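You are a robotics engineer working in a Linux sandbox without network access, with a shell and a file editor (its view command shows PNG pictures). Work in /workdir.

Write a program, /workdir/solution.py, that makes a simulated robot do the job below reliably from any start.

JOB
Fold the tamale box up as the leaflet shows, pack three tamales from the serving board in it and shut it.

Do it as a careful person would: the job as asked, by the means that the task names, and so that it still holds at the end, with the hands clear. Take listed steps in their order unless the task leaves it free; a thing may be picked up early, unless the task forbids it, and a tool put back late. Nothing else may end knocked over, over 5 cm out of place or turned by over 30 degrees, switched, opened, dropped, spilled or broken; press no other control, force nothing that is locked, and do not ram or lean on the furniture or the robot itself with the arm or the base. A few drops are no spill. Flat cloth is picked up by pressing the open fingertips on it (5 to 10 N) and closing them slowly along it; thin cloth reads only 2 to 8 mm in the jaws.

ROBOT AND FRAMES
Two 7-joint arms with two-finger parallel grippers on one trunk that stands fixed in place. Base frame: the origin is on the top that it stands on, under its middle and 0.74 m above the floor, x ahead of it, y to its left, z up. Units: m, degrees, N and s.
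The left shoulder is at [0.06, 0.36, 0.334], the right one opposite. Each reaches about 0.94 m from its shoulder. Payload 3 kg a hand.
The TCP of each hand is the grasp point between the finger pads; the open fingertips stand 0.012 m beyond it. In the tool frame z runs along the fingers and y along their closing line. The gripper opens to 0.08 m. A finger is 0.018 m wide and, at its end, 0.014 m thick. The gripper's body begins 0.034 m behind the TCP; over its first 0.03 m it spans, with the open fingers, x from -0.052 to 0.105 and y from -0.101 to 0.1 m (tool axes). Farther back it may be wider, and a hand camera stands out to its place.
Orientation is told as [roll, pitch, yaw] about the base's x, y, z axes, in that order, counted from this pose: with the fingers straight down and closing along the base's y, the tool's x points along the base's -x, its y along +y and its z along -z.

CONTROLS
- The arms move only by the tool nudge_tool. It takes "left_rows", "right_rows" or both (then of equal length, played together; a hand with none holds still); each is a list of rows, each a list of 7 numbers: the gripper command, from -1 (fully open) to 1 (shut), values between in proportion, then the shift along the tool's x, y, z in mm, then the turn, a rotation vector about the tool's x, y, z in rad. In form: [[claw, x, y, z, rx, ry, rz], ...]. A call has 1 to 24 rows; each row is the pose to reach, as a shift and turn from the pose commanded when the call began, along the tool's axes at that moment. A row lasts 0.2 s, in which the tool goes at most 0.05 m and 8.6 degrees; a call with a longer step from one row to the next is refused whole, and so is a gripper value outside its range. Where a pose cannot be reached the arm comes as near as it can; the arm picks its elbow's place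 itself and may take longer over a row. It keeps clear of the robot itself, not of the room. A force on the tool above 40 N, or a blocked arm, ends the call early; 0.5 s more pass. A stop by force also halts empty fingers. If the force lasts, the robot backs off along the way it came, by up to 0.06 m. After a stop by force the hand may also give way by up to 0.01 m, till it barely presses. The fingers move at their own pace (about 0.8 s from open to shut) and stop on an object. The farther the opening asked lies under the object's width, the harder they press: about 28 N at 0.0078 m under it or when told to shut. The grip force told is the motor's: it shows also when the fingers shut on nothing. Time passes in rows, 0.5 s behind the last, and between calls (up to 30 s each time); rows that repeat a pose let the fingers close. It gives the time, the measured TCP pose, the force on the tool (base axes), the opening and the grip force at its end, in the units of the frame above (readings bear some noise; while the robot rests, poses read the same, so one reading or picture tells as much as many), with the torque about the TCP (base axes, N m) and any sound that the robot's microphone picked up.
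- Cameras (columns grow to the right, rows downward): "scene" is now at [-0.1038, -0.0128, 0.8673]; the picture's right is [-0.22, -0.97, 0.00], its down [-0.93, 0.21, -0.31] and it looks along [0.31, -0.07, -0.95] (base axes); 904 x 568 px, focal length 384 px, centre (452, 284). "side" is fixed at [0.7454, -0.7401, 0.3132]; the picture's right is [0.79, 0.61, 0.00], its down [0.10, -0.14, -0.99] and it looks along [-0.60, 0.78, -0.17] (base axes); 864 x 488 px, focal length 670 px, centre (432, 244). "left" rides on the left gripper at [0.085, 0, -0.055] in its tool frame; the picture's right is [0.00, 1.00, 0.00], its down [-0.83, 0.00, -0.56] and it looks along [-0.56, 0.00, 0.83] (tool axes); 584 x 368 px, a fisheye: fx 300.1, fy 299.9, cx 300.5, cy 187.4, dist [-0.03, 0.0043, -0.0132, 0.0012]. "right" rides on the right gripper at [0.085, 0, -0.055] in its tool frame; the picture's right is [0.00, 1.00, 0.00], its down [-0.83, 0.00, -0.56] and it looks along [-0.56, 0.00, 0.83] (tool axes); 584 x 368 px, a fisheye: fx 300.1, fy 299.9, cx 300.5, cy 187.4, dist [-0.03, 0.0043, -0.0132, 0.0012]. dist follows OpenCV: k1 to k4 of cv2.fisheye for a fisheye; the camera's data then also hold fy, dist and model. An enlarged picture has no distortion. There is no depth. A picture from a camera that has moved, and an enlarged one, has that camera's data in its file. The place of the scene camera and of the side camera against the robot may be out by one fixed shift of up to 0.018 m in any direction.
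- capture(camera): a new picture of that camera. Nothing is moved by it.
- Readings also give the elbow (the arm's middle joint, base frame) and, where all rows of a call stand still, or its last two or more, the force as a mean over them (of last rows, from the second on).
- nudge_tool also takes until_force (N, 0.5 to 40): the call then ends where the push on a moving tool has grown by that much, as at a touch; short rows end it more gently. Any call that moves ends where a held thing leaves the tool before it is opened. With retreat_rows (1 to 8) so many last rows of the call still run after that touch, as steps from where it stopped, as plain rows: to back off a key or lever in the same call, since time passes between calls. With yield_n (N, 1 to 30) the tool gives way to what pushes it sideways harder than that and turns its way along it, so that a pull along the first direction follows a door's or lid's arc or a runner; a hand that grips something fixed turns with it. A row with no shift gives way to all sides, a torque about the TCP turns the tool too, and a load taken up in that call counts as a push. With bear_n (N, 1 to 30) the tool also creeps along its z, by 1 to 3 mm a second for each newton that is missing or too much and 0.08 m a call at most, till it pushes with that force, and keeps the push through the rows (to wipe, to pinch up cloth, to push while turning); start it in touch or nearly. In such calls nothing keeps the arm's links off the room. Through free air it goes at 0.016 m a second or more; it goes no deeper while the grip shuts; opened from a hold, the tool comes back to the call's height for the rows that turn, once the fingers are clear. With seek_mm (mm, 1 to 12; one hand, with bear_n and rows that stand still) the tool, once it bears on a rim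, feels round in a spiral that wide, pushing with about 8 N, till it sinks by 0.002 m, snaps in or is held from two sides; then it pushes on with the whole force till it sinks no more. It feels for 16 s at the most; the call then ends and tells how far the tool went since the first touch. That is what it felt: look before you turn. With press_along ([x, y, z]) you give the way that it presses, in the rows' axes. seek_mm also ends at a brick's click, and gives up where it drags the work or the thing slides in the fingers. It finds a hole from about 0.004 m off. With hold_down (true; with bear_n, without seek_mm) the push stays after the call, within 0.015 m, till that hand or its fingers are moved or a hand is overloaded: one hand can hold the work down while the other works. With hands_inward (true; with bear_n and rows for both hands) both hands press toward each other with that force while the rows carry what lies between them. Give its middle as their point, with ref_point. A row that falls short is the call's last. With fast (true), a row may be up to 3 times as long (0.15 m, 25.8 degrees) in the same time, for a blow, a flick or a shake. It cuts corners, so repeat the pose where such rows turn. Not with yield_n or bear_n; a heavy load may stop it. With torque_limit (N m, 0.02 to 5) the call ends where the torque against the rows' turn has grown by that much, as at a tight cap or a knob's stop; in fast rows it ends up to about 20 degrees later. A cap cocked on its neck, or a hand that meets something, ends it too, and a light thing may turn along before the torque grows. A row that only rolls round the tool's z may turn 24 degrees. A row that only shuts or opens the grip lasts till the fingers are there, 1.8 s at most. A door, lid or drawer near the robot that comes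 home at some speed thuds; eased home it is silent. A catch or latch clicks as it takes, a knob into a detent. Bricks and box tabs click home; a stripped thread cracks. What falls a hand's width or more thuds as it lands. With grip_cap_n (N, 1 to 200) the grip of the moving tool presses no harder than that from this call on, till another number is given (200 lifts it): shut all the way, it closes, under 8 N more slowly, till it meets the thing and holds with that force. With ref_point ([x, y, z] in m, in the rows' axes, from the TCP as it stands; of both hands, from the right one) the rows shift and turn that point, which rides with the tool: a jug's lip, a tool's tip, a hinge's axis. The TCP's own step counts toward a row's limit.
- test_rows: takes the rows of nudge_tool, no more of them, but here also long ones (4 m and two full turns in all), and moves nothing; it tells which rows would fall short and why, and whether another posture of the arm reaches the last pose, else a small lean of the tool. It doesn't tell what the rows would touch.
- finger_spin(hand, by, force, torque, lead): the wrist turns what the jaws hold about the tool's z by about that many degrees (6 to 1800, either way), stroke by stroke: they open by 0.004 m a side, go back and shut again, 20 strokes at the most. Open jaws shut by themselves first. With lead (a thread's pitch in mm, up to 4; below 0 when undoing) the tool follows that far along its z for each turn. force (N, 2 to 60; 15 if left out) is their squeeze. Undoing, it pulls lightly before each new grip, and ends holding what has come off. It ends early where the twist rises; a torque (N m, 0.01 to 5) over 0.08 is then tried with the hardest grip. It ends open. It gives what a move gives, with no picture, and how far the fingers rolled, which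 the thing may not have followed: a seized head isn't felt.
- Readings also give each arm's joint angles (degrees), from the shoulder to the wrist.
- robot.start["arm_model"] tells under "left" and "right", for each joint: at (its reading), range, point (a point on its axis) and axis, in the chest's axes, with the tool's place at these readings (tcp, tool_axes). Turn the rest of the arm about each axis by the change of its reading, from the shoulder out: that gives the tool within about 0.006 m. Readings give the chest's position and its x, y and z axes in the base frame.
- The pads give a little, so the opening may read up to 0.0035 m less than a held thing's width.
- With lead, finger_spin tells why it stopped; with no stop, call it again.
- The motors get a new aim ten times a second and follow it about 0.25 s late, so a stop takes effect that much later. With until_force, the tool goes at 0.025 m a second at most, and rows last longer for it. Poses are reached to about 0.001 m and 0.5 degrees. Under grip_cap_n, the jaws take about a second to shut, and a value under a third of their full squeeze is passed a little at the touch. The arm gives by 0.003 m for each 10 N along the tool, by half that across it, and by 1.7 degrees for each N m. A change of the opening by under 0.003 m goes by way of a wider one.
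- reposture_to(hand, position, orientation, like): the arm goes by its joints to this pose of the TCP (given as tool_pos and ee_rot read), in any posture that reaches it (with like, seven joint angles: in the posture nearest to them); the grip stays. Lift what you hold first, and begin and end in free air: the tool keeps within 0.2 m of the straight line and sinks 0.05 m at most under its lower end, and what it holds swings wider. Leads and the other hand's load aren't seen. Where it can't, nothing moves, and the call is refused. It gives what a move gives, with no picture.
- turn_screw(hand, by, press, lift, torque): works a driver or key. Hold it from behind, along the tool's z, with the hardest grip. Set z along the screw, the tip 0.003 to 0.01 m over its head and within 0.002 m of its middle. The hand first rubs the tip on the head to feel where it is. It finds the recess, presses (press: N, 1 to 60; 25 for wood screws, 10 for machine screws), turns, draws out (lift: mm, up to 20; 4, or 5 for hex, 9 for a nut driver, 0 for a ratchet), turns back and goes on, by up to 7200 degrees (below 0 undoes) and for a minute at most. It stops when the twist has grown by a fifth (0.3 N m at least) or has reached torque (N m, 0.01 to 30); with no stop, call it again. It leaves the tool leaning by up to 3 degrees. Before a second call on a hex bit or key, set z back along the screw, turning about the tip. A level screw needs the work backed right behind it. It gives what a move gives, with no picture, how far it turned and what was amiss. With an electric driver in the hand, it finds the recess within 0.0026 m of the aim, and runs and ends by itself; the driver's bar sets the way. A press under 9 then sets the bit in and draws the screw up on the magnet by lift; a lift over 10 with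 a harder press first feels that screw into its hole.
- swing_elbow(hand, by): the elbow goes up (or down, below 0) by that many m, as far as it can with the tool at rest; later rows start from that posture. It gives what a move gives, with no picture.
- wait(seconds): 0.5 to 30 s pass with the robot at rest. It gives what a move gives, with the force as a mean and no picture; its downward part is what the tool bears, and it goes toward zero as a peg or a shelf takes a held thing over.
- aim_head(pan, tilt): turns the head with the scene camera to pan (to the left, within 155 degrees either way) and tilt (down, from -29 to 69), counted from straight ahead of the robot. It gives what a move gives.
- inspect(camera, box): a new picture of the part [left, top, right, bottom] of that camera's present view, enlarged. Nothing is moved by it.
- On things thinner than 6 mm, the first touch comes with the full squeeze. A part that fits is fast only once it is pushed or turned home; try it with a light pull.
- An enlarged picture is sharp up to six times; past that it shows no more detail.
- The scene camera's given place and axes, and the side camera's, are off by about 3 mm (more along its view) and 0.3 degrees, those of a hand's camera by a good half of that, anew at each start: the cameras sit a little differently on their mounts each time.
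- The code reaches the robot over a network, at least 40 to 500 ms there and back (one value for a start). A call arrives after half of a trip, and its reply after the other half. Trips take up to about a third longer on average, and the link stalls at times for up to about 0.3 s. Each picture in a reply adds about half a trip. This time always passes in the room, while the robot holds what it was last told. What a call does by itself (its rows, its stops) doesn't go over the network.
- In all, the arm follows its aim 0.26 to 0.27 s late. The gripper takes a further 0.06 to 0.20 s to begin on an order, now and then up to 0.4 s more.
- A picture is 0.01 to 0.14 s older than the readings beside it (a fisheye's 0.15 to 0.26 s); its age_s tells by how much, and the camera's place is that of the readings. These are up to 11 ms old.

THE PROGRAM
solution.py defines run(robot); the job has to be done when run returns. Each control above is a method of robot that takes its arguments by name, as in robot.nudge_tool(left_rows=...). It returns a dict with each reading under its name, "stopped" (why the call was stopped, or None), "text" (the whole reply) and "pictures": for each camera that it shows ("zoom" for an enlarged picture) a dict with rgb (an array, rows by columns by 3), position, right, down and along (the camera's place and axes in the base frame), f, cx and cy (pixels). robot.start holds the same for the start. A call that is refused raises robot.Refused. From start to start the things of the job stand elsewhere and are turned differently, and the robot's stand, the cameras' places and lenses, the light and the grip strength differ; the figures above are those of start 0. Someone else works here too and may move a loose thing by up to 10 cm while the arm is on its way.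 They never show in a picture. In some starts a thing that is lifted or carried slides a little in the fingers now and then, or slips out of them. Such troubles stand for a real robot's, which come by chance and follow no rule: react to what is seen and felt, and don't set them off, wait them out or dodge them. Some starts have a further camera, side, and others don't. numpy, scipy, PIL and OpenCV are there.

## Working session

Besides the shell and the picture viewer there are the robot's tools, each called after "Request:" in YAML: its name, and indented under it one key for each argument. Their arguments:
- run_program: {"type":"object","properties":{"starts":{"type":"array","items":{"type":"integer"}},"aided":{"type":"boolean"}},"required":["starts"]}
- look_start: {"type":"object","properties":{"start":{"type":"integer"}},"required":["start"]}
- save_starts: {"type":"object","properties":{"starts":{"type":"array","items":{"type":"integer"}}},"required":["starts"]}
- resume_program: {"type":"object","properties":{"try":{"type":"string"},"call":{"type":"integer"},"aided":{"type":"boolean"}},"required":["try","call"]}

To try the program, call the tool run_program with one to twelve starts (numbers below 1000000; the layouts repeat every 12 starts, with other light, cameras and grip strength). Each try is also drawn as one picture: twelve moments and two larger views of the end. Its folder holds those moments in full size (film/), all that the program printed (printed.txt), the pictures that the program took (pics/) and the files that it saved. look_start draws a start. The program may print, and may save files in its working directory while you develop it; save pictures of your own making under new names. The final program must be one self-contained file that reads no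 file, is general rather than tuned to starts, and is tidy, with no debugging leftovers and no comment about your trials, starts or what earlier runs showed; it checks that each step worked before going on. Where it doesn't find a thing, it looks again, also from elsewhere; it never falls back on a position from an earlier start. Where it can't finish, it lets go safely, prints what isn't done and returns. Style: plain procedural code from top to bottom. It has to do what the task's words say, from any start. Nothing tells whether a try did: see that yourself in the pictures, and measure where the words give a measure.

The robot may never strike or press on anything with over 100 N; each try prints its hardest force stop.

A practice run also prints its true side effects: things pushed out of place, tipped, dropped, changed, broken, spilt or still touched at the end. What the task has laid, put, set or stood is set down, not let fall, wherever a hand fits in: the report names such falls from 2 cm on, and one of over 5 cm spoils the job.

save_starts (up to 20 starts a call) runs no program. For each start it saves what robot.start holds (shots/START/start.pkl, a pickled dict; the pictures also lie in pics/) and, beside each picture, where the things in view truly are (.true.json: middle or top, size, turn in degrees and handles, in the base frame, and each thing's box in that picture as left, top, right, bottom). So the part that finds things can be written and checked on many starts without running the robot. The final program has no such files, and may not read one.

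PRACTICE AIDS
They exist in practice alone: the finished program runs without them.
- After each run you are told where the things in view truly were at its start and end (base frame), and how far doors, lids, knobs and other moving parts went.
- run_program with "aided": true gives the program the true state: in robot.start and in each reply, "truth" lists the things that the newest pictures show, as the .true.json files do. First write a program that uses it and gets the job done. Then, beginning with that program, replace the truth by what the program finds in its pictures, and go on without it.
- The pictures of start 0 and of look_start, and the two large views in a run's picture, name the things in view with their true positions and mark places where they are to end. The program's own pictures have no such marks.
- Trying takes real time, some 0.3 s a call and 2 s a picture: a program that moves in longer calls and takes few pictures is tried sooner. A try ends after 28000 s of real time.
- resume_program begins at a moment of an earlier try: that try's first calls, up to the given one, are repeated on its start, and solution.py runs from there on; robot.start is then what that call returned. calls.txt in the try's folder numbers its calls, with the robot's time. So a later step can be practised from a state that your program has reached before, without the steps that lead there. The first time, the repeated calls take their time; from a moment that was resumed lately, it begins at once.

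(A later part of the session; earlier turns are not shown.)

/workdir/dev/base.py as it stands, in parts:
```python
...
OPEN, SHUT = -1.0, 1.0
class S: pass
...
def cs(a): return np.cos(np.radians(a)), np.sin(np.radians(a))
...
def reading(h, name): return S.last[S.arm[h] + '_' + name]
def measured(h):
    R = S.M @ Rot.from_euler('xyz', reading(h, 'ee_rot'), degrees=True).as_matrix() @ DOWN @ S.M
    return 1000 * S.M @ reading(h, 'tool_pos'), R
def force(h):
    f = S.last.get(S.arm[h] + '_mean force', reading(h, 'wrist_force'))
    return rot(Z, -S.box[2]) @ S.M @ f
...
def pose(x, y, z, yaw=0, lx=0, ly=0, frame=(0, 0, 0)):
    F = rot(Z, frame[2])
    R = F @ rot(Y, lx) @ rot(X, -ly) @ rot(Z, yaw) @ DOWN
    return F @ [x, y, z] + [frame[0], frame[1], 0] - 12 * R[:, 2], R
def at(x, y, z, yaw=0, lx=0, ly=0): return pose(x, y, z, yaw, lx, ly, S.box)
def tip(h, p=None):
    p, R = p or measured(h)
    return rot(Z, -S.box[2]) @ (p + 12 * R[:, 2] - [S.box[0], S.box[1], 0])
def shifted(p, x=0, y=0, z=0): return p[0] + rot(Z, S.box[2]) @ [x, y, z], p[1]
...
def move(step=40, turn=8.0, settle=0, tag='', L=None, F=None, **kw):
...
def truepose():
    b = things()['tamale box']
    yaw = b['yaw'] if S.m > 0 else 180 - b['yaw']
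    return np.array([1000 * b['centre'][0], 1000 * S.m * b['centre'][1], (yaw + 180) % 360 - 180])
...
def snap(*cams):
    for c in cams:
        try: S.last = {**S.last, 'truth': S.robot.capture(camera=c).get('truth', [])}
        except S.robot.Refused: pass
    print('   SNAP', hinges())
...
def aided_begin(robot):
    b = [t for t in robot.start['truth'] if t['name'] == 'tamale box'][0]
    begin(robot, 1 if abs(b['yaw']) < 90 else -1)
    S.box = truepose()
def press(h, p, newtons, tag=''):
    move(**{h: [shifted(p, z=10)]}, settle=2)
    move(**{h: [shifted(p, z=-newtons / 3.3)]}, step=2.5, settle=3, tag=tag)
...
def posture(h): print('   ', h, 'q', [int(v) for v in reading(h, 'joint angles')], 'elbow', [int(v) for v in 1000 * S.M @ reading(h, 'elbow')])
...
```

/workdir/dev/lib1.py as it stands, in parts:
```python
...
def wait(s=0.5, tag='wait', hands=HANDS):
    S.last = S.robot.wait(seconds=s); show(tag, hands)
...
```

Request:
run_program:
  starts: [0]
  aided: true

```text
start 0: the program ran to its end; ended at 37 s after 19 calls; force stops 0; side effects: none; picture: runs/023_start0/film.png
truly, at the start (base frame, m): tamale box middle [0.153, 0.098, 0.002], turned -8.0 degrees; tamale middle [0.072, -0.195, 0.022], turned 5.0 degrees; tamale box inside top [0.153, 0.1, 0.003], turned -8.0 degrees; tamale middle [0.154, -0.195, 0.022], turned 0.0 degrees; tamale middle [0.236, -0.195, 0.022], turned -5.0 degrees; tamale box right side middle [0.265, 0.083, 0.002], turned to -0.0 degrees (shut 90.0, open 0.0); tamale box right back ear middle [0.278, 0.182, 0.002], turned to 0.0 degrees (shut 90.0, open 0.0)
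truly, at the end (base frame, m): tamale box middle [0.153, 0.098, 0.002], turned -8.0 degrees; tamale middle [0.072, -0.195, 0.022], turned 5.0 degrees; tamale box inside top [0.153, 0.1, 0.003], turned -8.0 degrees; tamale middle [0.154, -0.195, 0.022], turned 0.0 degrees; tamale middle [0.236, -0.195, 0.022], turned -5.0 degrees; tamale box right back ear middle [0.278, 0.182, 0.002], turned to 0.0 degrees (shut 90.0, open 0.0); tamale box right lid wing middle [0.281, 0.282, 0.002], turned to 0.0 degrees (shut 90.0, open 0.0); tamale box right side middle [0.265, 0.083, 0.002], turned to -0.0 degrees (shut 90.0, open 0.0); serving board middle [0.154, -0.195, 0.006], turned 90.0 degrees; tamale box right front ear middle [0.251, -0.016, 0.002], turned to -0.0 degrees (shut 90.0, open 0.0); tamale box back wall middle [0.166, 0.198, 0.002], turned to -0.0 degrees (shut 90.0, open 0.0); tamale box inner wall middle [0.131, -0.06, 0.002], turned to -0.0 degrees (shut 90.0, open 0.0); tamale box lid middle [0.179, 0.293, 0.002], turned to 0.0 degrees (shut 90.0, open 0.0); tamale box wall top middle [0.135, -0.031, 0.002], turned to -0.0 degrees (shut 90.0, open 0.0); tamale box front wall middle [0.139, -0.002, 0.002], turned to -0.0 degrees (shut 90.0, open 0.0); tamale box lid flap middle [0.192, 0.383, 0.002], turned to 0.0 degrees (shut 90.0, open 0.0)
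truly, parts that move: tamale box right side turns from 90 (shut) to 0 (open) degrees: -0 at the start, -0 to -0 on the way, -0 at the end; tamale box right back ear turns from 90 (shut) to 0 (open) degrees: 0 at the start, 0 to 0 on the way, 0 at the end; tamale box right lid wing turns from 90 (shut) to 0 (open) degrees: 0 at the start, 0 to 0 on the way, 0 at the end; tamale box right front ear turns from 90 (shut) to 0 (open) degrees: -0 at the start, -0 to -0 on the way, -0 at the end; tamale box inner wall turns from 90 (shut) to 0 (open) degrees: -0 at the start, -0 to -0 on the way, -0 at the end; tamale box wall top turns from 90 (shut) to 0 (open) degrees: -0 at the start, -0 to -0 on the way, -0 at the end; tamale box lid turns from 90 (shut) to 0 (open) degrees: 0 at the start, 0 to 0 on the way, 0 at the end; tamale box back wall turns from 90 (shut) to 0 (open) degrees: -0 at the start, -0 to -0 on the way, -0 at the end
   L [380, 249, 271] q [22, -33, -3, 160, -2, 53, -68]
   F [330, -169, 241] q [22, -32, 13, 164, 9, 48, -17]
   L [335, 101, 211] q [16, -20, 29, 157, 15, 41, 32]
   L [319, 98, 80] q [10, 6, 31, 161, -13, 14, 54]
   L [321, 99, 22] q [25, 19, 10, 156, -37, 5, 72]
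   L [261, 110, 41] q [31, 11, 9, 165, -38, 3, 78]
   L [245, 110, 26] q [-11, 25, 48, 158, -8, 25, 46]
   L [285, 115, 86] q [-16, 0, 64, 167, 3, 12, 45]
   L [334, 99, 212] q [-1, -25, 48, 156, 27, 44, 23]
   L [380, 250, 271] q [7, -34, 12, 160, 8, 53, -77]
    L q [7, -34, 12, 160, 8, 53, -77] elbow [-54, 357, 639]
20.9 
   L [419, 199, 212] q [1, -16, 23, 155, 9, 40, -43]
    L q [22, -15, 1, 155, 0, 39, -36] elbow [58, 360, 660]
24.3 None
   L [334, 61, 132] q [25, 0, 22, 155, 1, 25, 47]
   L [319, 101, 22] q [33, 18, 5, 158, -23, 3, 62]
   L [261, 112, 42] q [38, 10, 5, 167, -22, 2, 67]
   L [244, 110, 26] q [-1, 21, 42, 158, 5, 25, 36]
   L [263, 91, 76] q [-6, 9, 52, 158, 14, 30, 33]
   L [329, 59, 131] q [-3, -1, 52, 155, 2, 24, 46]
   L [419, 200, 212] q [0, -16, 24, 155, 10, 40, -44]
```

```bash
cd /workdir; cat > dev/ops.py <<'EOF'
def locate():
    S.last = S.robot.wait(seconds=0.5); S.box = truepose()
def lift(h, dz=60):
    move(**{h: [shifted(S.cmd[h], z=dz)]}, step=25)
PARK = {'L': (420, 200, 200, -60), 'F': (400, -170, 200, 45)}
def reset(h):
    p, R = measured(h); side = 1 if h == 'L' else -1
    az = np.degrees(np.arctan2(360 - side * p[1], p[0] - 60))
    yaw = np.degrees(np.arctan2(-R[1, 0], -R[0, 0]))
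    S.last = S.robot.reposture_to(hand=S.arm[h], position=list(S.M @ p / 1000), orientation=reading(h, 'ee_rot'), like=[az, -15, 0, 150, 0, 40, az + side * yaw])
    S.cmd[h] = measured(h)
def park(*hands, via=()):
    move(**{h: list(via) + [pose(*PARK[h])] for h in hands}, settle=1)
    for h in hands:
        if abs(reading(h, 'joint angles')[2]) > 30: reset(h)
def drag(goal, h='F', yaw=0):
    for k in range(5):
        d = np.array(goal) - S.box[:2]; n = np.hypot(*d)
        if n < 6: return
        move(**{h: [(*at(0, 0, 75, yaw), OPEN)]})
        press(h, at(0, 0, 3, yaw), 6)
        move(**{h: [(S.cmd[h][0] + [*(d / n * (n / 0.85 + 3)), 0], S.cmd[h][1])]}, step=6, settle=2, tag='drag')
        lift(h, 75); locate()
def half(yaw):
    c, n = np.abs(cs(yaw)); return 9 * c + 14 * n
def side(h, s, y0, y1, yaw0, yaw1, lean, push, final=155):
    go = lambda path, **kw: move(**{h: path}, **kw)
    x = 138.5 + half(yaw0)
    go([(*at(s * (x + 6), y0, 70, yaw0), SHUT), at(s * (x + 6), y0, 12, yaw0)], settle=1)
    go([at(s * (x + 6), y0, 3.5, yaw0)], step=3, settle=2)
    go([at(s * (x + 6), y0, -0.6, yaw0)], step=0.6, settle=1)
    x -= push / 3
    go([at(s * x, y0, -0.6, yaw0)], step=2, settle=3, tag='push')
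    for k in range(3):
        miss = push - s * force(h)[0]
        if miss < 2: break
        x -= min(miss / 2.5, 4)
        go([at(s * x, y0, -0.6, yaw0)], step=2, settle=3, tag='push')
    off = s * tip(h)[0] - 138.5 - half(yaw0) + 0.5
    S.box[:2] += s * off * np.array(cs(S.box[2])); x -= off
    def edge(a):
        c, n = cs(a)
        return at(s * (x + 4 * n - 52 * (1 - c)), y0, -0.6 + 48 * n, yaw0)
    go([edge(a) for a in np.arange(2.5, 41, 2.5)], settle=2, tag='arc40')
    def face(a, r, t=1):
        c, n = cs(a); yaw = yaw0 + (yaw1 - yaw0) * t; cl, sl = cs(lean * t); rho = 3.5 * abs(cs(yaw)[0]); w = half(yaw) - rho
        return at(s * (86.5 + r * c + rho * n + w * cl - rho * sl), y0 + (y1 - y0) * t, 1.5 + r * n - rho * c - w * sl - rho * cl, yaw, s * lean * t)
    go([at(s * (112 + half(yaw0)), y0, 30, yaw0), face(80, 32, 0.3), face(90, 30, 0.7), face(100, 28)], step=5, settle=2, tag='100')
    go([face(a, 27) for a in (115, 130, 140, final)], step=3, settle=3, tag='over')
    go([face(a, 27) for a in (120, 90)] + [at(s * 108, y1, 30, yaw1, s * lean), at(s * 114, y1, 75, yaw1)], step=10, settle=1, tag='back')
EOF
cat > dev/e17.py <<'EOF'
def main(robot):
    aided_begin(robot)
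    park('L', 'F')
    drag([168, 95])
    move(F=[(*at(-75, 5, 60, 15), OPEN)], settle=1)
    press('F', at(-75, 5, 3, 15), 27, tag='hold')
    move(L=[at(170, 0, 150, 0)])
    side('L', 1, 20, 35, 0, 0, 25, 15); posture('L')
    park('L', via=[at(170, 0, 150, 0)]); lift('F', 75); locate()
    drag([228, 95]); move(F=[at(-60, 0, 120, 45), at(-130, 10, 120, 90)])
    move(L=[at(120, 20, 150, -180), (*at(52, 10, 70, -180), OPEN)], settle=1)
    press('L', at(52, 10, 3, -180), 27, tag='hold'); posture('L')
    side('F', -1, 15, 0, 90, 10, 0, 9); posture('F')
    snap('side')
EOF
cat dev/base.py dev/ops.py dev/e17.py > solution.py
```

```text
(no output)
```

Request:
run_program:
  starts: [0]
  aided: true

```text
start 0: the program ran to its end; ended at 107 s after 45 calls; force stops 1, the hardest at 40 N; side effects: tamale box is still touched; picture: runs/024_start0/film.png
truly, at the start (base frame, m): tamale box middle [0.153, 0.098, 0.002], turned -8.0 degrees; tamale middle [0.072, -0.195, 0.022], turned 5.0 degrees; tamale box inside top [0.153, 0.1, 0.003], turned -8.0 degrees; tamale middle [0.154, -0.195, 0.022], turned 0.0 degrees; tamale middle [0.236, -0.195, 0.022], turned -5.0 degrees; tamale box right side middle [0.265, 0.083, 0.002], turned to -0.0 degrees (shut 90.0, open 0.0); tamale box right back ear middle [0.278, 0.182, 0.002], turned to 0.0 degrees (shut 90.0, open 0.0)
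truly, at the end (base frame, m): tamale box middle [0.232, 0.097, 0.002], turned -5.0 degrees; tamale middle [0.072, -0.195, 0.022], turned 5.0 degrees; tamale box inside top [0.232, 0.098, 0.003], turned -5.0 degrees; tamale middle [0.154, -0.195, 0.022], turned 0.0 degrees; tamale middle [0.236, -0.195, 0.022], turned -5.0 degrees; tamale box right side middle [0.324, 0.089, 0.028], turned to 77.6 degrees (shut 90.0, open 0.0); tamale box left side middle [0.119, 0.106, 0.002], turned to 0.0 degrees (shut 90.0, open 0.0); tamale box left back ear middle [0.128, 0.206, 0.002], turned to 0.1 degrees (shut 90.0, open 0.0); tamale box right back ear middle [0.335, 0.188, 0.027], turned to -6.2 degrees (shut 90.0, open 0.0); tamale box back wall middle [0.24, 0.197, 0.002], turned to 0.0 degrees (shut 90.0, open 0.0); tamale box right front ear middle [0.318, -0.011, 0.027], turned to -6.3 degrees (shut 90.0, open 0.0); tamale box front wall middle [0.223, -0.004, 0.002], turned to 0.0 degrees (shut 90.0, open 0.0); tamale box left front ear middle [0.111, 0.007, 0.002], turned to 0.0 degrees (shut 90.0, open 0.0); tamale box wall top middle [0.221, -0.033, 0.002], turned to 0.0 degrees (shut 90.0, open 0.0); tamale box inner wall middle [0.218, -0.063, 0.002], turned to 0.0 degrees (shut 90.0, open 0.0); tamale box lid middle [0.248, 0.292, 0.002], turned to -0.0 degrees (shut 90.0, open 0.0)
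truly, parts that move: tamale box right side turns from 90 (shut) to 0 (open) degrees: -0 at the start, -0 to 143.4 on the way, 77.6 at the end; tamale box right back ear turns from 90 (shut) to 0 (open) degrees: 0 at the start, -18.8 to 0 on the way, -6.2 at the end; tamale box right lid wing turns from 90 (shut) to 0 (open) degrees: 0 at the start, 0 to 0 on the way, 0 at the end; tamale box right front ear turns from 90 (shut) to 0 (open) degrees: -0 at the start, -18.8 to -0 on the way, -6.3 at the end; tamale box back wall turns from 90 (shut) to 0 (open) degrees: -0 at the start, -0 to 0.1 on the way, 0 at the end; tamale box lid turns from 90 (shut) to 0 (open) degrees: 0 at the start, -0.1 to 0 on the way, -0 at the end; tamale box inner wall turns from 90 (shut) to 0 (open) degrees: -0 at the start, -0 to -0 on the way, 0 at the end; tamale box lid flap turns from 90 (shut) to 0 (open) degrees: 0 at the start, 0 to 0 on the way, 0 at the end
drag t=12 F=[19.5 0.1 3.3] e=[-1.5 1.3 2.1] f=[-2.9 -0.7 8.4]  | box=[166.0 97.0 -7.0]
hold t=22 F=[-74.2 5.9 2.9] e=[0.8 0.9 8.1] f=[-0.3 -5.3 21.5]  | box=[167.0 97.0 -8.0]
push t=33 L=[147.0 20.1 1.3] e=[4.5 0.1 1.9] f=[11.9 2.4 -0.4]  | box=[165.0 98.0 -8.0]
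push t=35 L=[146.4 20.7 1.4] e=[5.1 0.7 2.0] f=[13.1 2.3 -0.5]  | box=[164.0 98.0 -8.0]
arc40 t=39 L=[136.1 19.7 32.2] e=[3.8 -0.3 1.9] f=[11.2 0.3 3.6]  | Fs=38 box=[164.0 98.0 -8.0]
100 t=43 L=[90.2 34.6 25.4] e=[1.7 -0.4 1.2] f=[4.9 -1.4 1.1]  | Fs=99 box=[164.0 99.0 -7.0]
over t=47 L=[71.9 34.9 15.2] e=[4.9 -0.1 4.6] f=[10.3 1.6 13.9]  | Fbe=-18 Ffe=-18 Fs=143 box=[164.0 99.0 -7.0]
back t=51 L=[114.5 35.1 75.4] e=[0.5 0.1 0.4] f=[0.6 0.1 -0.1]  | Fbe=-6 Ffe=-6 Fs=78 box=[164.0 99.0 -7.0]
    L q [-49, 16, 83, 164, -51, 20, 75] elbow [187, 382, 638]
drag t=71 F=[77.6 5.8 3.3] e=[0.6 0.0 2.1] f=[-2.2 0.1 6.6]  | Fbe=-6 Ffe=-6 Fs=78 box=[217.0 98.0 -5.0]
drag t=81 F=[16.1 -1.7 3.4] e=[-0.1 1.2 2.2] f=[-2.0 0.5 5.6]  | Fbe=-6 Ffe=-6 Fs=78 box=[227.0 97.0 -5.0]
hold t=99 L=[51.7 10.8 3.0] e=[-0.3 0.8 8.2] f=[-0.8 6.1 26.7]  | Fbe=-6 Ffe=-6 Fs=78 box=[227.0 97.0 -5.0]
    L q [146, -47, -119, 154, -92, 40, -75] elbow [315, 444, 517]
push t=107 F=[-155.5 14.9 0.3] e=[-6.0 -0.1 0.9] f=[-0.4 -0.2 0.0] stopped in row 4 (right hand): the force on the tool passed its limit at 40 N (the readings are from after the stop); the commanded pose is now the measured one | Fbe=-6 Ffe=-6 Fs=78 box=[232.0 97.0 -5.0]
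    L q [146, -47, -118, 154, -92, 40, -75] elbow [313, 444, 513]
    F q [55, 33, 26, 134, -43, 20, 34] elbow [160, -144, 556]
   SNAP Fbe=-6 Ffe=-6 Fs=78 box=[232.0 97.0 -5.0]
ABORTED
```

```bash
cd /workdir; ls; ls runs | tail -5; cat dev/base.py
```

```text
dev
pics
runs
shots
solution.py
start0
020_start0
021_start0
022_start0
023_start0
024_start0
import numpy as np, cv2, time
from scipy.spatial.transform import Rotation as Rot
DOWN = np.diag([-1.0, 1.0, -1.0])
X, Y, Z = np.eye(3)
OPEN, SHUT = -1.0, 1.0
class S: pass
class Abort(Exception): pass
def rot(axis, deg): return Rot.from_rotvec(np.asarray(axis, float) * np.radians(deg)).as_matrix()
def cs(a): return np.cos(np.radians(a)), np.sin(np.radians(a))
def claw(w): return float(np.clip(1 - w / 40, -1, 1))
def reading(h, name): return S.last[S.arm[h] + '_' + name]
def measured(h):
    R = S.M @ Rot.from_euler('xyz', reading(h, 'ee_rot'), degrees=True).as_matrix() @ DOWN @ S.M
    return 1000 * S.M @ reading(h, 'tool_pos'), R
def force(h):
    f = S.last.get(S.arm[h] + '_mean force', reading(h, 'wrist_force'))
    return rot(Z, -S.box[2]) @ S.M @ f
def begin(robot, m):
    S.robot = robot; S.last = robot.start; S.m = m; S.M = np.diag([1.0, m, 1.0])
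    S.arm = {'L': 'left', 'F': 'right'} if m > 0 else {'L': 'right', 'F': 'left'}
    S.cmd = {h: measured(h) for h in 'LF'}
    S.grip = {h: claw(1000 * reading(h, 'opening')) for h in 'LF'}
    S.box = np.zeros(3)
def pose(x, y, z, yaw=0, lx=0, ly=0, frame=(0, 0, 0)):
    F = rot(Z, frame[2])
    R = F @ rot(Y, lx) @ rot(X, -ly) @ rot(Z, yaw) @ DOWN
    return F @ [x, y, z] + [frame[0], frame[1], 0] - 12 * R[:, 2], R
def at(x, y, z, yaw=0, lx=0, ly=0): return pose(x, y, z, yaw, lx, ly, S.box)
def tip(h, p=None):
    p, R = p or measured(h)
    return rot(Z, -S.box[2]) @ (p + 12 * R[:, 2] - [S.box[0], S.box[1], 0])
def shifted(p, x=0, y=0, z=0): return p[0] + rot(Z, S.box[2]) @ [x, y, z], p[1]
def between(a, b, t):
    return a[0] + (b[0] - a[0]) * t, a[1] @ Rot.from_rotvec(Rot.from_matrix(a[1].T @ b[1]).as_rotvec() * t).as_matrix()
def row(base, p, g):
    turn = S.m * S.M @ Rot.from_matrix(base[1].T @ p[1]).as_rotvec()
    return [float(v) for v in (g, *(S.M @ base[1].T @ (p[0] - base[0])), *turn)]
def move(step=40, turn=8.0, settle=0, tag='', L=None, F=None, **kw):
    paths = {h: p for h, p in (('L', L), ('F', F)) if p}
    seq = {h: [] for h in paths}; cur = dict(S.cmd); g = dict(S.grip)
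    for i in range(len(next(iter(paths.values())))):
        k = 1
        for h in paths:
            w = paths[h][i]
            k = max(k, np.linalg.norm(w[0] - cur[h][0]) / step, np.degrees(Rot.from_matrix(cur[h][1].T @ w[1]).magnitude()) / turn)
        k = int(np.ceil(k - 1e-6))
        for h in paths:
            w = paths[h][i]
            if len(w) > 2: g[h] = w[2]
            seq[h] += [(between(cur[h], w, (j + 1) / k), g[h]) for j in range(k)]
            cur[h] = w[:2]
    for h in paths: seq[h] += [seq[h][-1]] * settle
    n = len(seq[h])
    for part in np.array_split(np.arange(n), -(-n // 24)):
        args = {S.arm[h] + '_rows': [row(S.cmd[h], *seq[h][i]) for i in part] for h in paths}
        S.last = S.robot.nudge_tool(**args, **kw)
        for h in paths: S.cmd[h], S.grip[h] = seq[h][part[-1]]
        extra = [k for k in S.last if 'out of reach' in k]
        if extra: print('   SHORT', tag, [(k[:5], S.last[k][:150]) for k in extra])
        if S.last['stopped'] or extra: break
    show(tag, paths)
    if S.last['stopped']:
        for h in 'LF': S.cmd[h] = measured(h)
    elif extra or 'bear_n' in kw:
        for h in paths: S.cmd[h] = measured(h)
    if extra or (S.last['stopped'] and 'until_force' not in kw):
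        for h in 'LF': posture(h)
        S.fails = getattr(S, 'fails', 0) + 1
        if S.fails > getattr(S, 'allow', 0): raise Abort()
    return S.last
def grip(h, g, settle=1, **kw): return move(**{h: [(*S.cmd[h], g)]}, settle=settle, **kw)
# ---- practice helpers
def r1(v): return '[' + ' '.join(f'{x:.1f}' for x in v) + ']'
def things(): return {t['name'].replace('tamale box ', ''): t for t in S.last.get('truth', [])}
def hinges():
    near, far = ('left', 'right') if S.m > 0 else ('right', 'left')
    out = []
    for k, v in sorted(things().items()):
        if 'now' in v and abs(v['now']) > 1.5:
            k = k.replace(near, 'N').replace(far, 'F').replace('front ear', 'fe').replace('back ear', 'be').replace('lid wing', 'wg').replace('side', 's').replace(' wall', '').replace('wall ', '').replace(' ', '')
            out.append(f"{k}={v['now']:.0f}")
    b = things().get('tamale box')
    if b: out.append(f"box={r1(truepose())}" + (f" tilt={b['tilt']}" if b['tilt'] else ''))
    return ' '.join(out)
def truepose():
    b = things()['tamale box']
    yaw = b['yaw'] if S.m > 0 else 180 - b['yaw']
    return np.array([1000 * b['centre'][0], 1000 * S.m * b['centre'][1], (yaw + 180) % 360 - 180])
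def show(tag, hands):
    st = S.last['stopped'] or ''
    if getattr(S, 'verbose', 0):
        for h in hands: print(f"   {h} {[int(v) for v in measured(h)[0]]} q", [int(v) for v in reading(h, 'joint angles')])
    if not tag and not st: return
    s = f"{tag} t={S.last['t']:.0f}"
    for h in hands: s += f" {h}={r1(tip(h))} e={r1(tip(h) - tip(h, S.cmd[h]))} f={r1(force(h))}"
    print(s, 'touch' if 'as much as was asked' in st else st[:160], '|', hinges())
def snap(*cams):
    for c in cams:
        try: S.last = {**S.last, 'truth': S.robot.capture(camera=c).get('truth', [])}
        except S.robot.Refused: pass
    print('   SNAP', hinges())
def reach(h, poses):
    r = S.robot.test_rows(**{S.arm[h] + '_rows': [row(S.cmd[h], p, S.grip[h]) for p in poses]})
    return r['text'][:170]
def aided_begin(robot):
    b = [t for t in robot.start['truth'] if t['name'] == 'tamale box'][0]
    begin(robot, 1 if abs(b['yaw']) < 90 else -1)
    S.box = truepose()
def press(h, p, newtons, tag=''):
    move(**{h: [shifted(p, z=10)]}, settle=2)
    move(**{h: [shifted(p, z=-newtons / 3.3)]}, step=2.5, settle=3, tag=tag)
import re
def first_short(h, via, poses):
    t = S.robot.test_rows(**{S.arm[h] + '_rows': [row(S.cmd[h], p, S.grip[h]) for p in via + poses]})['text']
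    m = re.search(r'fall short: row ([\d, ]+) \(row \d+: ([^;]*)', t)
    if not m: return len(poses), ''
    k = [int(v) for v in m.group(1).split(',')]
    return k[0] - 1 - len(via), m.group(2).replace("the arm would meet the robot's ", '').replace(' at its end (1 is at the shoulder)', '').replace('joint ', 'j')
def posture(h): print('   ', h, 'q', [int(v) for v in reading(h, 'joint angles')], 'elbow', [int(v) for v in 1000 * S.M @ reading(h, 'elbow')])
def run(robot):
    try: main(robot)
    except Abort: snap('side'); print('ABORTED')
```

```bash
cd /workdir; cat dev/ops.py; cat dev/e17.py; cat dev/util.py; cat dev/mont.py; cat dev/kin.py
```

```text
def locate():
    S.last = S.robot.wait(seconds=0.5); S.box = truepose()
def lift(h, dz=60):
    move(**{h: [shifted(S.cmd[h], z=dz)]}, step=25)
PARK = {'L': (420, 200, 200, -60), 'F': (400, -170, 200, 45)}
def reset(h):
    p, R = measured(h); side = 1 if h == 'L' else -1
    az = np.degrees(np.arctan2(360 - side * p[1], p[0] - 60))
    yaw = np.degrees(np.arctan2(-R[1, 0], -R[0, 0]))
    S.last = S.robot.reposture_to(hand=S.arm[h], position=list(S.M @ p / 1000), orientation=reading(h, 'ee_rot'), like=[az, -15, 0, 150, 0, 40, az + side * yaw])
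    S.cmd[h] = measured(h)
def park(*hands, via=()):
    move(**{h: list(via) + [pose(*PARK[h])] for h in hands}, settle=1)
    for h in hands:
        if abs(reading(h, 'joint angles')[2]) > 30: reset(h)
def drag(goal, h='F', yaw=0):
    for k in range(5):
        d = np.array(goal) - S.box[:2]; n = np.hypot(*d)
        if n < 6: return
        move(**{h: [(*at(0, 0, 75, yaw), OPEN)]})
        press(h, at(0, 0, 3, yaw), 6)
        move(**{h: [(S.cmd[h][0] + [*(d / n * (n / 0.85 + 3)), 0], S.cmd[h][1])]}, step=6, settle=2, tag='drag')
        lift(h, 75); locate()
def half(yaw):
    c, n = np.abs(cs(yaw)); return 9 * c + 14 * n
def side(h, s, y0, y1, yaw0, yaw1, lean, push, final=155):
    go = lambda path, **kw: move(**{h: path}, **kw)
    x = 138.5 + half(yaw0)
    go([(*at(s * (x + 6), y0, 70, yaw0), SHUT), at(s * (x + 6), y0, 12, yaw0)], settle=1)
    go([at(s * (x + 6), y0, 3.5, yaw0)], step=3, settle=2)
    go([at(s * (x + 6), y0, -0.6, yaw0)], step=0.6, settle=1)
    x -= push / 3
    go([at(s * x, y0, -0.6, yaw0)], step=2, settle=3, tag='push')
    for k in range(3):
        miss = push - s * force(h)[0]
        if miss < 2: break
        x -= min(miss / 2.5, 4)
        go([at(s * x, y0, -0.6, yaw0)], step=2, settle=3, tag='push')
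    off = s * tip(h)[0] - 138.5 - half(yaw0) + 0.5
    S.box[:2] += s * off * np.array(cs(S.box[2])); x -= off
    def edge(a):
        c, n = cs(a)
        return at(s * (x + 4 * n - 52 * (1 - c)), y0, -0.6 + 48 * n, yaw0)
    go([edge(a) for a in np.arange(2.5, 41, 2.5)], settle=2, tag='arc40')
    def face(a, r, t=1):
        c, n = cs(a); yaw = yaw0 + (yaw1 - yaw0) * t; cl, sl = cs(lean * t); rho = 3.5 * abs(cs(yaw)[0]); w = half(yaw) - rho
        return at(s * (86.5 + r * c + rho * n + w * cl - rho * sl), y0 + (y1 - y0) * t, 1.5 + r * n - rho * c - w * sl - rho * cl, yaw, s * lean * t)
    go([at(s * (112 + half(yaw0)), y0, 30, yaw0), face(80, 32, 0.3), face(90, 30, 0.7), face(100, 28)], step=5, settle=2, tag='100')
    go([face(a, 27) for a in (115, 130, 140, final)], step=3, settle=3, tag='over')
    go([face(a, 27) for a in (120, 90)] + [at(s * 108, y1, 30, yaw1, s * lean), at(s * 114, y1, 75, yaw1)], step=10, settle=1, tag='back')
def main(robot):
    aided_begin(robot)
    park('L', 'F')
    drag([168, 95])
    move(F=[(*at(-75, 5, 60, 15), OPEN)], settle=1)
    press('F', at(-75, 5, 3, 15), 27, tag='hold')
    move(L=[at(170, 0, 150, 0)])
    side('L', 1, 20, 35, 0, 0, 25, 15); posture('L')
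    park('L', via=[at(170, 0, 150, 0)]); lift('F', 75); locate()
    drag([228, 95]); move(F=[at(-60, 0, 120, 45), at(-130, 10, 120, 90)])
    move(L=[at(120, 20, 150, -180), (*at(52, 10, 70, -180), OPEN)], settle=1)
    press('L', at(52, 10, 3, -180), 27, tag='hold'); posture('L')
    side('F', -1, 15, 0, 90, 10, 0, 9); posture('F')
    snap('side')
import numpy as np, json, cv2
from PIL import Image
def load(p):
    c=json.load(open(p[:-4]+'.json')); c['rgb']=np.array(Image.open(p).convert('RGB')); return c
def project(c,P):
    P=np.asarray(P,float)
    d=P-np.array(c['position']); x=d@np.array(c['right']); y=d@np.array(c['down']); z=d@np.array(c['along'])
    if c.get('model')=='fisheye':
        r=np.hypot(x,y)+1e-12; th=np.arctan2(r,z); k=c['dist']
        td=th*(1+k[0]*th**2+k[1]*th**4+k[2]*th**6+k[3]*th**8)
        return np.stack([c['f']*td*x/r+c['cx'],c['fy']*td*y/r+c['cy']],-1)
    return np.stack([c['f']*x/z+c['cx'],c['f']*y/z+c['cy']],-1)
def rect(c,cx,cy,yaw,xr,yr,res,z=0.003):
    xs=np.arange(xr[0],xr[1],res); ys=np.arange(yr[1],yr[0],-res)
    X,Y=np.meshgrid(xs,ys); a=np.radians(yaw)
    P=np.stack([cx+X*np.cos(a)-Y*np.sin(a),cy+X*np.sin(a)+Y*np.cos(a),X*0+z],-1)
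    uv=project(c,P).astype(np.float32)
    return cv2.remap(c['rgb'],uv[...,0],uv[...,1],cv2.INTER_CUBIC)
import sys
from PIL import Image
def mont(files,cols=2,w=None,out='/tmp/m.png'):
    ims=[Image.open(f).convert('RGB') for f in files]
    w=w or max(i.width for i in ims)
    ims=[i.resize((w,int(i.height*w/i.width)),Image.LANCZOS) for i in ims]
    h=max(i.height for i in ims); rows=(len(ims)+cols-1)//cols
    W=Image.new('RGB',(w*cols,h*rows))
    for k,i in enumerate(ims): W.paste(i,((k%cols)*w,(k//cols)*h))
    W.save(out)
if __name__=='__main__': mont(sys.argv[3:],int(sys.argv[1]),int(sys.argv[2]))
"""offline arm model in the canonical frame (mm). L = left arm, F = right arm (family B)"""
import numpy as np, pickle
from scipy.spatial.transform import Rotation as Rot
from scipy.optimize import least_squares
exec(open('/workdir/dev/base.py').read())
AM = pickle.load(open('/workdir/shots/0/start.pkl', 'rb'))['arm_model']
ARM = {'L': AM['left'], 'F': AM['right']}
LO, HI = np.array(ARM['L']['range']).T
def rodr(a, t):
    K = np.array([[0, -a[2], a[1]], [a[2], 0, -a[0]], [-a[1], a[0], 0]]); return np.eye(3) + np.sin(t) * K + (1 - np.cos(t)) * K @ K
def fk(h, q):
    m = ARM[h]; R = np.eye(3); t = np.zeros(3); P = []; A = []
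    for i in range(7):
        p = np.array(m['point'][i]) * 1000 + [0, 0, 334]; a = np.array(m['axis'][i]); a = a / np.linalg.norm(a)
        P.append(R @ p + t); A.append(R @ a)
        Ri = rodr(a, np.radians(q[i] - m['at'][i]))
        t = t + R @ (p - Ri @ p); R = R @ Ri
    return R @ (np.array(m['tcp']) * 1000 + [0, 0, 334]) + t, R @ np.array(m['tool_axes']).T, np.array(P), np.array(A)
def jac(h, q):
    p, R, P, A = fk(h, q)
    return p, R, np.vstack([np.cross(A, p - P).T / 1000, A.T])
def ik(h, goal, q, n=40):
    q = np.array(q, float)
    for k in range(n):
        p, R, J = jac(h, q)
        e = np.r_[(goal[0] - p) / 1000, Rot.from_matrix(goal[1] @ R.T).as_rotvec()]
        if np.linalg.norm(e) < 1e-4: return q
        d = J.T @ np.linalg.solve(J @ J.T + 1e-5 * np.eye(6), e)
        q += np.degrees(d * min(1, 0.4 / np.abs(d).max()))
    return None
def manifold(h, goal, q0, step=4, n=150):
    """self-motion curve through the solution nearest q0"""
    q = ik(h, goal, q0, 200); out = []
    if q is None: return out
    for sgn in (1, -1):
        c = q.copy(); prev = None; part = []
        for k in range(n):
            v = np.linalg.svd(jac(h, c)[2])[2][-1]
            v = v * (np.sign(v[2]) * sgn if prev is None else np.sign(v @ prev)); prev = v
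            c = ik(h, goal, c + step * v)
            if c is None or np.abs(c[[0, 2, 4]]).max() > 175: break
            part.append(c)
        out = part[::-1] + [q] + out if sgn < 0 else part
    return out
def margin(q): return np.minimum(q - LO, HI - q).min()
def box_pts(lo, hi, s=9):
    g = np.stack(np.meshgrid(*[np.linspace(a, b, max(2, int((b - a) / s) + 1)) for a, b in zip(lo, hi)]), -1).reshape(-1, 3)
    return g[((g == lo) | (g == hi)).any(1)]
def hand_pts(w=0):
    parts = [box_pts([-22, -100, -60], [22, 100, -34]), box_pts([-28, -100, -100], [28, 100, -60]), box_pts([-52, -14, -78], [-22, 14, -44]),
             box_pts([-11, -12, -22], [11, 12, 0]) @ rot(Y, -34).T + [85, 0, -55], np.linspace([25, 0, -85], [85, 0, -60], 8)]
    for s in (1, -1): parts += [box_pts([-9, w / 2, -8], [9, w / 2 + 14, 12], 5) * [1, s, 1], box_pts([-10, w / 2, -34], [10, w / 2 + 25, -22], 6) * [1, s, 1]]
    return np.vstack(parts)
def spheres(h, q):
    p, R, P, A = fk(h, q); out = []
    def cap(a, b, r): out.extend([np.r_[x, r] for x in np.linspace(a, b, max(2, int(np.linalg.norm(b - a) / 25)))])
    u = (P[2] - P[1]) / np.linalg.norm(P[2] - P[1]); f = A[4] * np.sign(A[4] @ (P[4] - P[3]))
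    cap(P[0] - [0, 0, 330], P[0], 60); cap(P[1] - 60 * A[1], P[1] + 60 * A[1], 60); cap(P[1], P[2] - 70 * u, 60)
    cap(P[3] - 55 * A[3], P[3] + 55 * A[3], 58); cap(P[4] - 310 * f, P[4] - 210 * f, 58)
    side = -A[5] if h == 'L' else -A[5]
    cap(P[4] - 200 * f + 70 * side, P[4] - 60 * f + 80 * side, 28); cap(P[4] + 70 * side, P[4] - 10 * side, 50)
    z = R[:, 2]; cap(p - 260 * z, p - 140 * z, 44)
    return np.array(out)
POLE = np.array([np.r_[x, 13] for x in np.linspace([0, 0, 0], [-120, -10, 850], 40)])
def dist(a, b): return (np.linalg.norm(a[:, None, :3] - b[None, :, :3], axis=2) - a[:, None, 3] - b[None, :, 3]).min()
def body(h, q, w=0):
    p, R = fk(h, q)[:2]; H = hand_pts(w) @ R.T + p
    return np.vstack([spheres(h, q), np.c_[H, np.zeros(len(H))]])
def leaflet(b, foot=315):
    ok = (b[:, 2] - b[:, 3] < 265) & (b[:, 1] + b[:, 3] > -20)
    return (((foot + 0.5 * b[ok, 2] - b[ok, 0]) / 1.118) - b[ok, 3]).min()
NOM = {'L': [40, 0, 0, 150, 0, 30, 40], 'F': [40, 0, 0, 150, 0, 30, 40]}
def scan(h, goal, q0=None, every=6):
    for q in manifold(h, goal, q0 or NOM[h])[::every]:
        if margin(q) > 0:
            P = fk(h, q)[2]; b = body(h, q)
            print(np.round(q).astype(int), 'm %.0f' % margin(q), 'E', np.round(P[3]).astype(int), 'W', np.round(P[4]).astype(int), 'pole %.0f leaf %.0f' % (dist(b, POLE), leaflet(b)))
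```

View /workdir/start0/pics/000_scene.png

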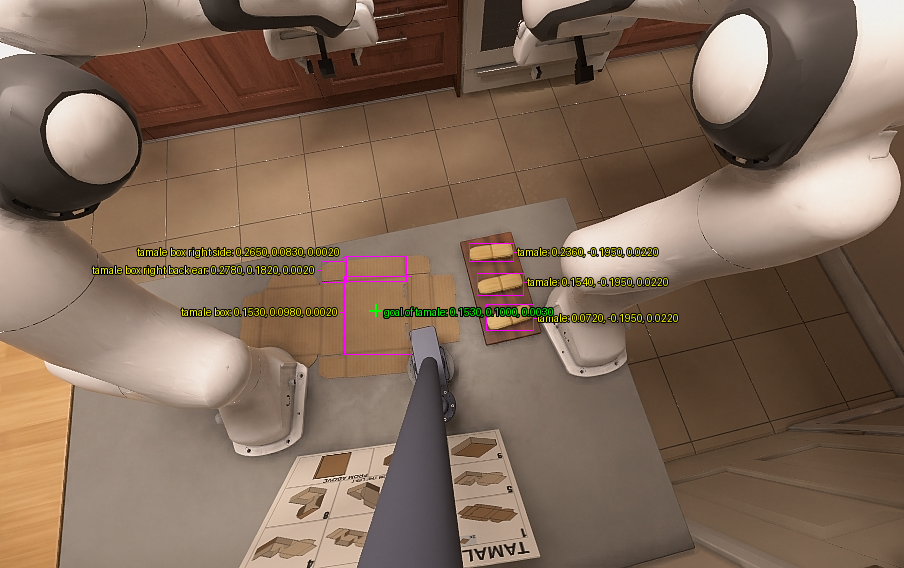

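```bash
cd /workdir; cat runs/024_start0/printed.txt; cat runs/024_start0/calls.txt | cut -c1-150; ls runs/024_start0 runs/024_start0/film runs/024_start0/pics pics
```

```text
drag t=12 F=[19.5 0.1 3.3] e=[-1.5 1.3 2.1] f=[-2.9 -0.7 8.4]  | box=[166.0 97.0 -7.0]
hold t=22 F=[-74.2 5.9 2.9] e=[0.8 0.9 8.1] f=[-0.3 -5.3 21.5]  | box=[167.0 97.0 -8.0]
push t=33 L=[147.0 20.1 1.3] e=[4.5 0.1 1.9] f=[11.9 2.4 -0.4]  | box=[165.0 98.0 -8.0]
push t=35 L=[146.4 20.7 1.4] e=[5.1 0.7 2.0] f=[13.1 2.3 -0.5]  | box=[164.0 98.0 -8.0]
arc40 t=39 L=[136.1 19.7 32.2] e=[3.8 -0.3 1.9] f=[11.2 0.3 3.6]  | Fs=38 box=[164.0 98.0 -8.0]
100 t=43 L=[90.2 34.6 25.4] e=[1.7 -0.4 1.2] f=[4.9 -1.4 1.1]  | Fs=99 box=[164.0 99.0 -7.0]
over t=47 L=[71.9 34.9 15.2] e=[4.9 -0.1 4.6] f=[10.3 1.6 13.9]  | Fbe=-18 Ffe=-18 Fs=143 box=[164.0 99.0 -7.0]
back t=51 L=[114.5 35.1 75.4] e=[0.5 0.1 0.4] f=[0.6 0.1 -0.1]  | Fbe=-6 Ffe=-6 Fs=78 box=[164.0 99.0 -7.0]
    L q [-49, 16, 83, 164, -51, 20, 75] elbow [187, 382, 638]
drag t=71 F=[77.6 5.8 3.3] e=[0.6 0.0 2.1] f=[-2.2 0.1 6.6]  | Fbe=-6 Ffe=-6 Fs=78 box=[217.0 98.0 -5.0]
drag t=81 F=[16.1 -1.7 3.4] e=[-0.1 1.2 2.2] f=[-2.0 0.5 5.6]  | Fbe=-6 Ffe=-6 Fs=78 box=[227.0 97.0 -5.0]
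hold t=99 L=[51.7 10.8 3.0] e=[-0.3 0.8 8.2] f=[-0.8 6.1 26.7]  | Fbe=-6 Ffe=-6 Fs=78 box=[227.0 97.0 -5.0]
    L q [146, -47, -119, 154, -92, 40, -75] elbow [315, 444, 517]
push t=107 F=[-155.5 14.9 0.3] e=[-6.0 -0.1 0.9] f=[-0.4 -0.2 0.0] stopped in row 4 (right hand): the force on the tool passed its limit at 40 N (the readings are from after the stop); the commanded pose is now the measured one | Fbe=-6 Ffe=-6 Fs=78 box=[232.0 97.0 -5.0]
    L q [146, -47, -118, 154, -92, 40, -75] elbow [313, 444, 513]
    F q [55, 33, 26, 134, -43, 20, 34] elbow [160, -144, 556]
   SNAP Fbe=-6 Ffe=-6 Fs=78 box=[232.0 97.0 -5.0]
ABORTED
1 2.8 s nudge_tool
2 5.7 s nudge_tool
3 7.5 s nudge_tool
4 10.0 s nudge_tool
5 12.1 s nudge_tool
6 13.6 s nudge_tool
7 14.9 s wait
8 16.9 s nudge_tool
9 18.5 s nudge_tool
10 21.6 s nudge_tool
11 23.9 s nudge_tool
12 26.1 s nudge_tool
13 27.9 s nudge_tool
14 30.4 s nudge_tool
15 33.1 s nudge_tool
16 34.8 s nudge_tool
17 39.2 s nudge_tool
18 43.0 s nudge_tool
19 46.7 s nudge_tool
20 50.9 s nudge_tool
21 54.0 s nudge_tool
22 58.4 s reposture_to
23 59.8 s nudge_tool
24 61.2 s wait
25 62.5 s nudge_tool
26 64.3 s nudge_tool
27 66.8 s nudge_tool
28 70.6 s nudge_tool
29 72.2 s nudge_tool
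30 73.5 s wait
31 74.6 s nudge_tool
32 76.3 s nudge_tool
33 78.8 s nudge_tool
34 80.8 s nudge_tool
35 82.2 s nudge_tool
36 83.6 s wait
37 86.8 s nudge_tool
38 94.0 s nudge_tool
39 95.7 s nudge_tool
40 98.8 s nudge_tool
41 100.6 s nudge_tool
42 102.5 s nudge_tool
43 105.0 s nudge_tool
44 106.6 s nudge_tool
45 107.0 s capture
pics:

runs/024_start0:
calls.txt
film
film.png
pics
printed.txt
solution.py

runs/024_start0/film:
00_0s.png
01_12s.png
02_19s.png
03_31s.png
04_39s.png
05_54s.png
06_60s.png
07_72s.png
08_79s.png
09_94s.png
10_101s.png
11_107s.png

runs/024_start0/pics:
000_left.json
000_left.png
000_right.json
000_right.png
000_scene.json
000_scene.png
000_side.json
000_side.png
061_side.json
061_side.png
```

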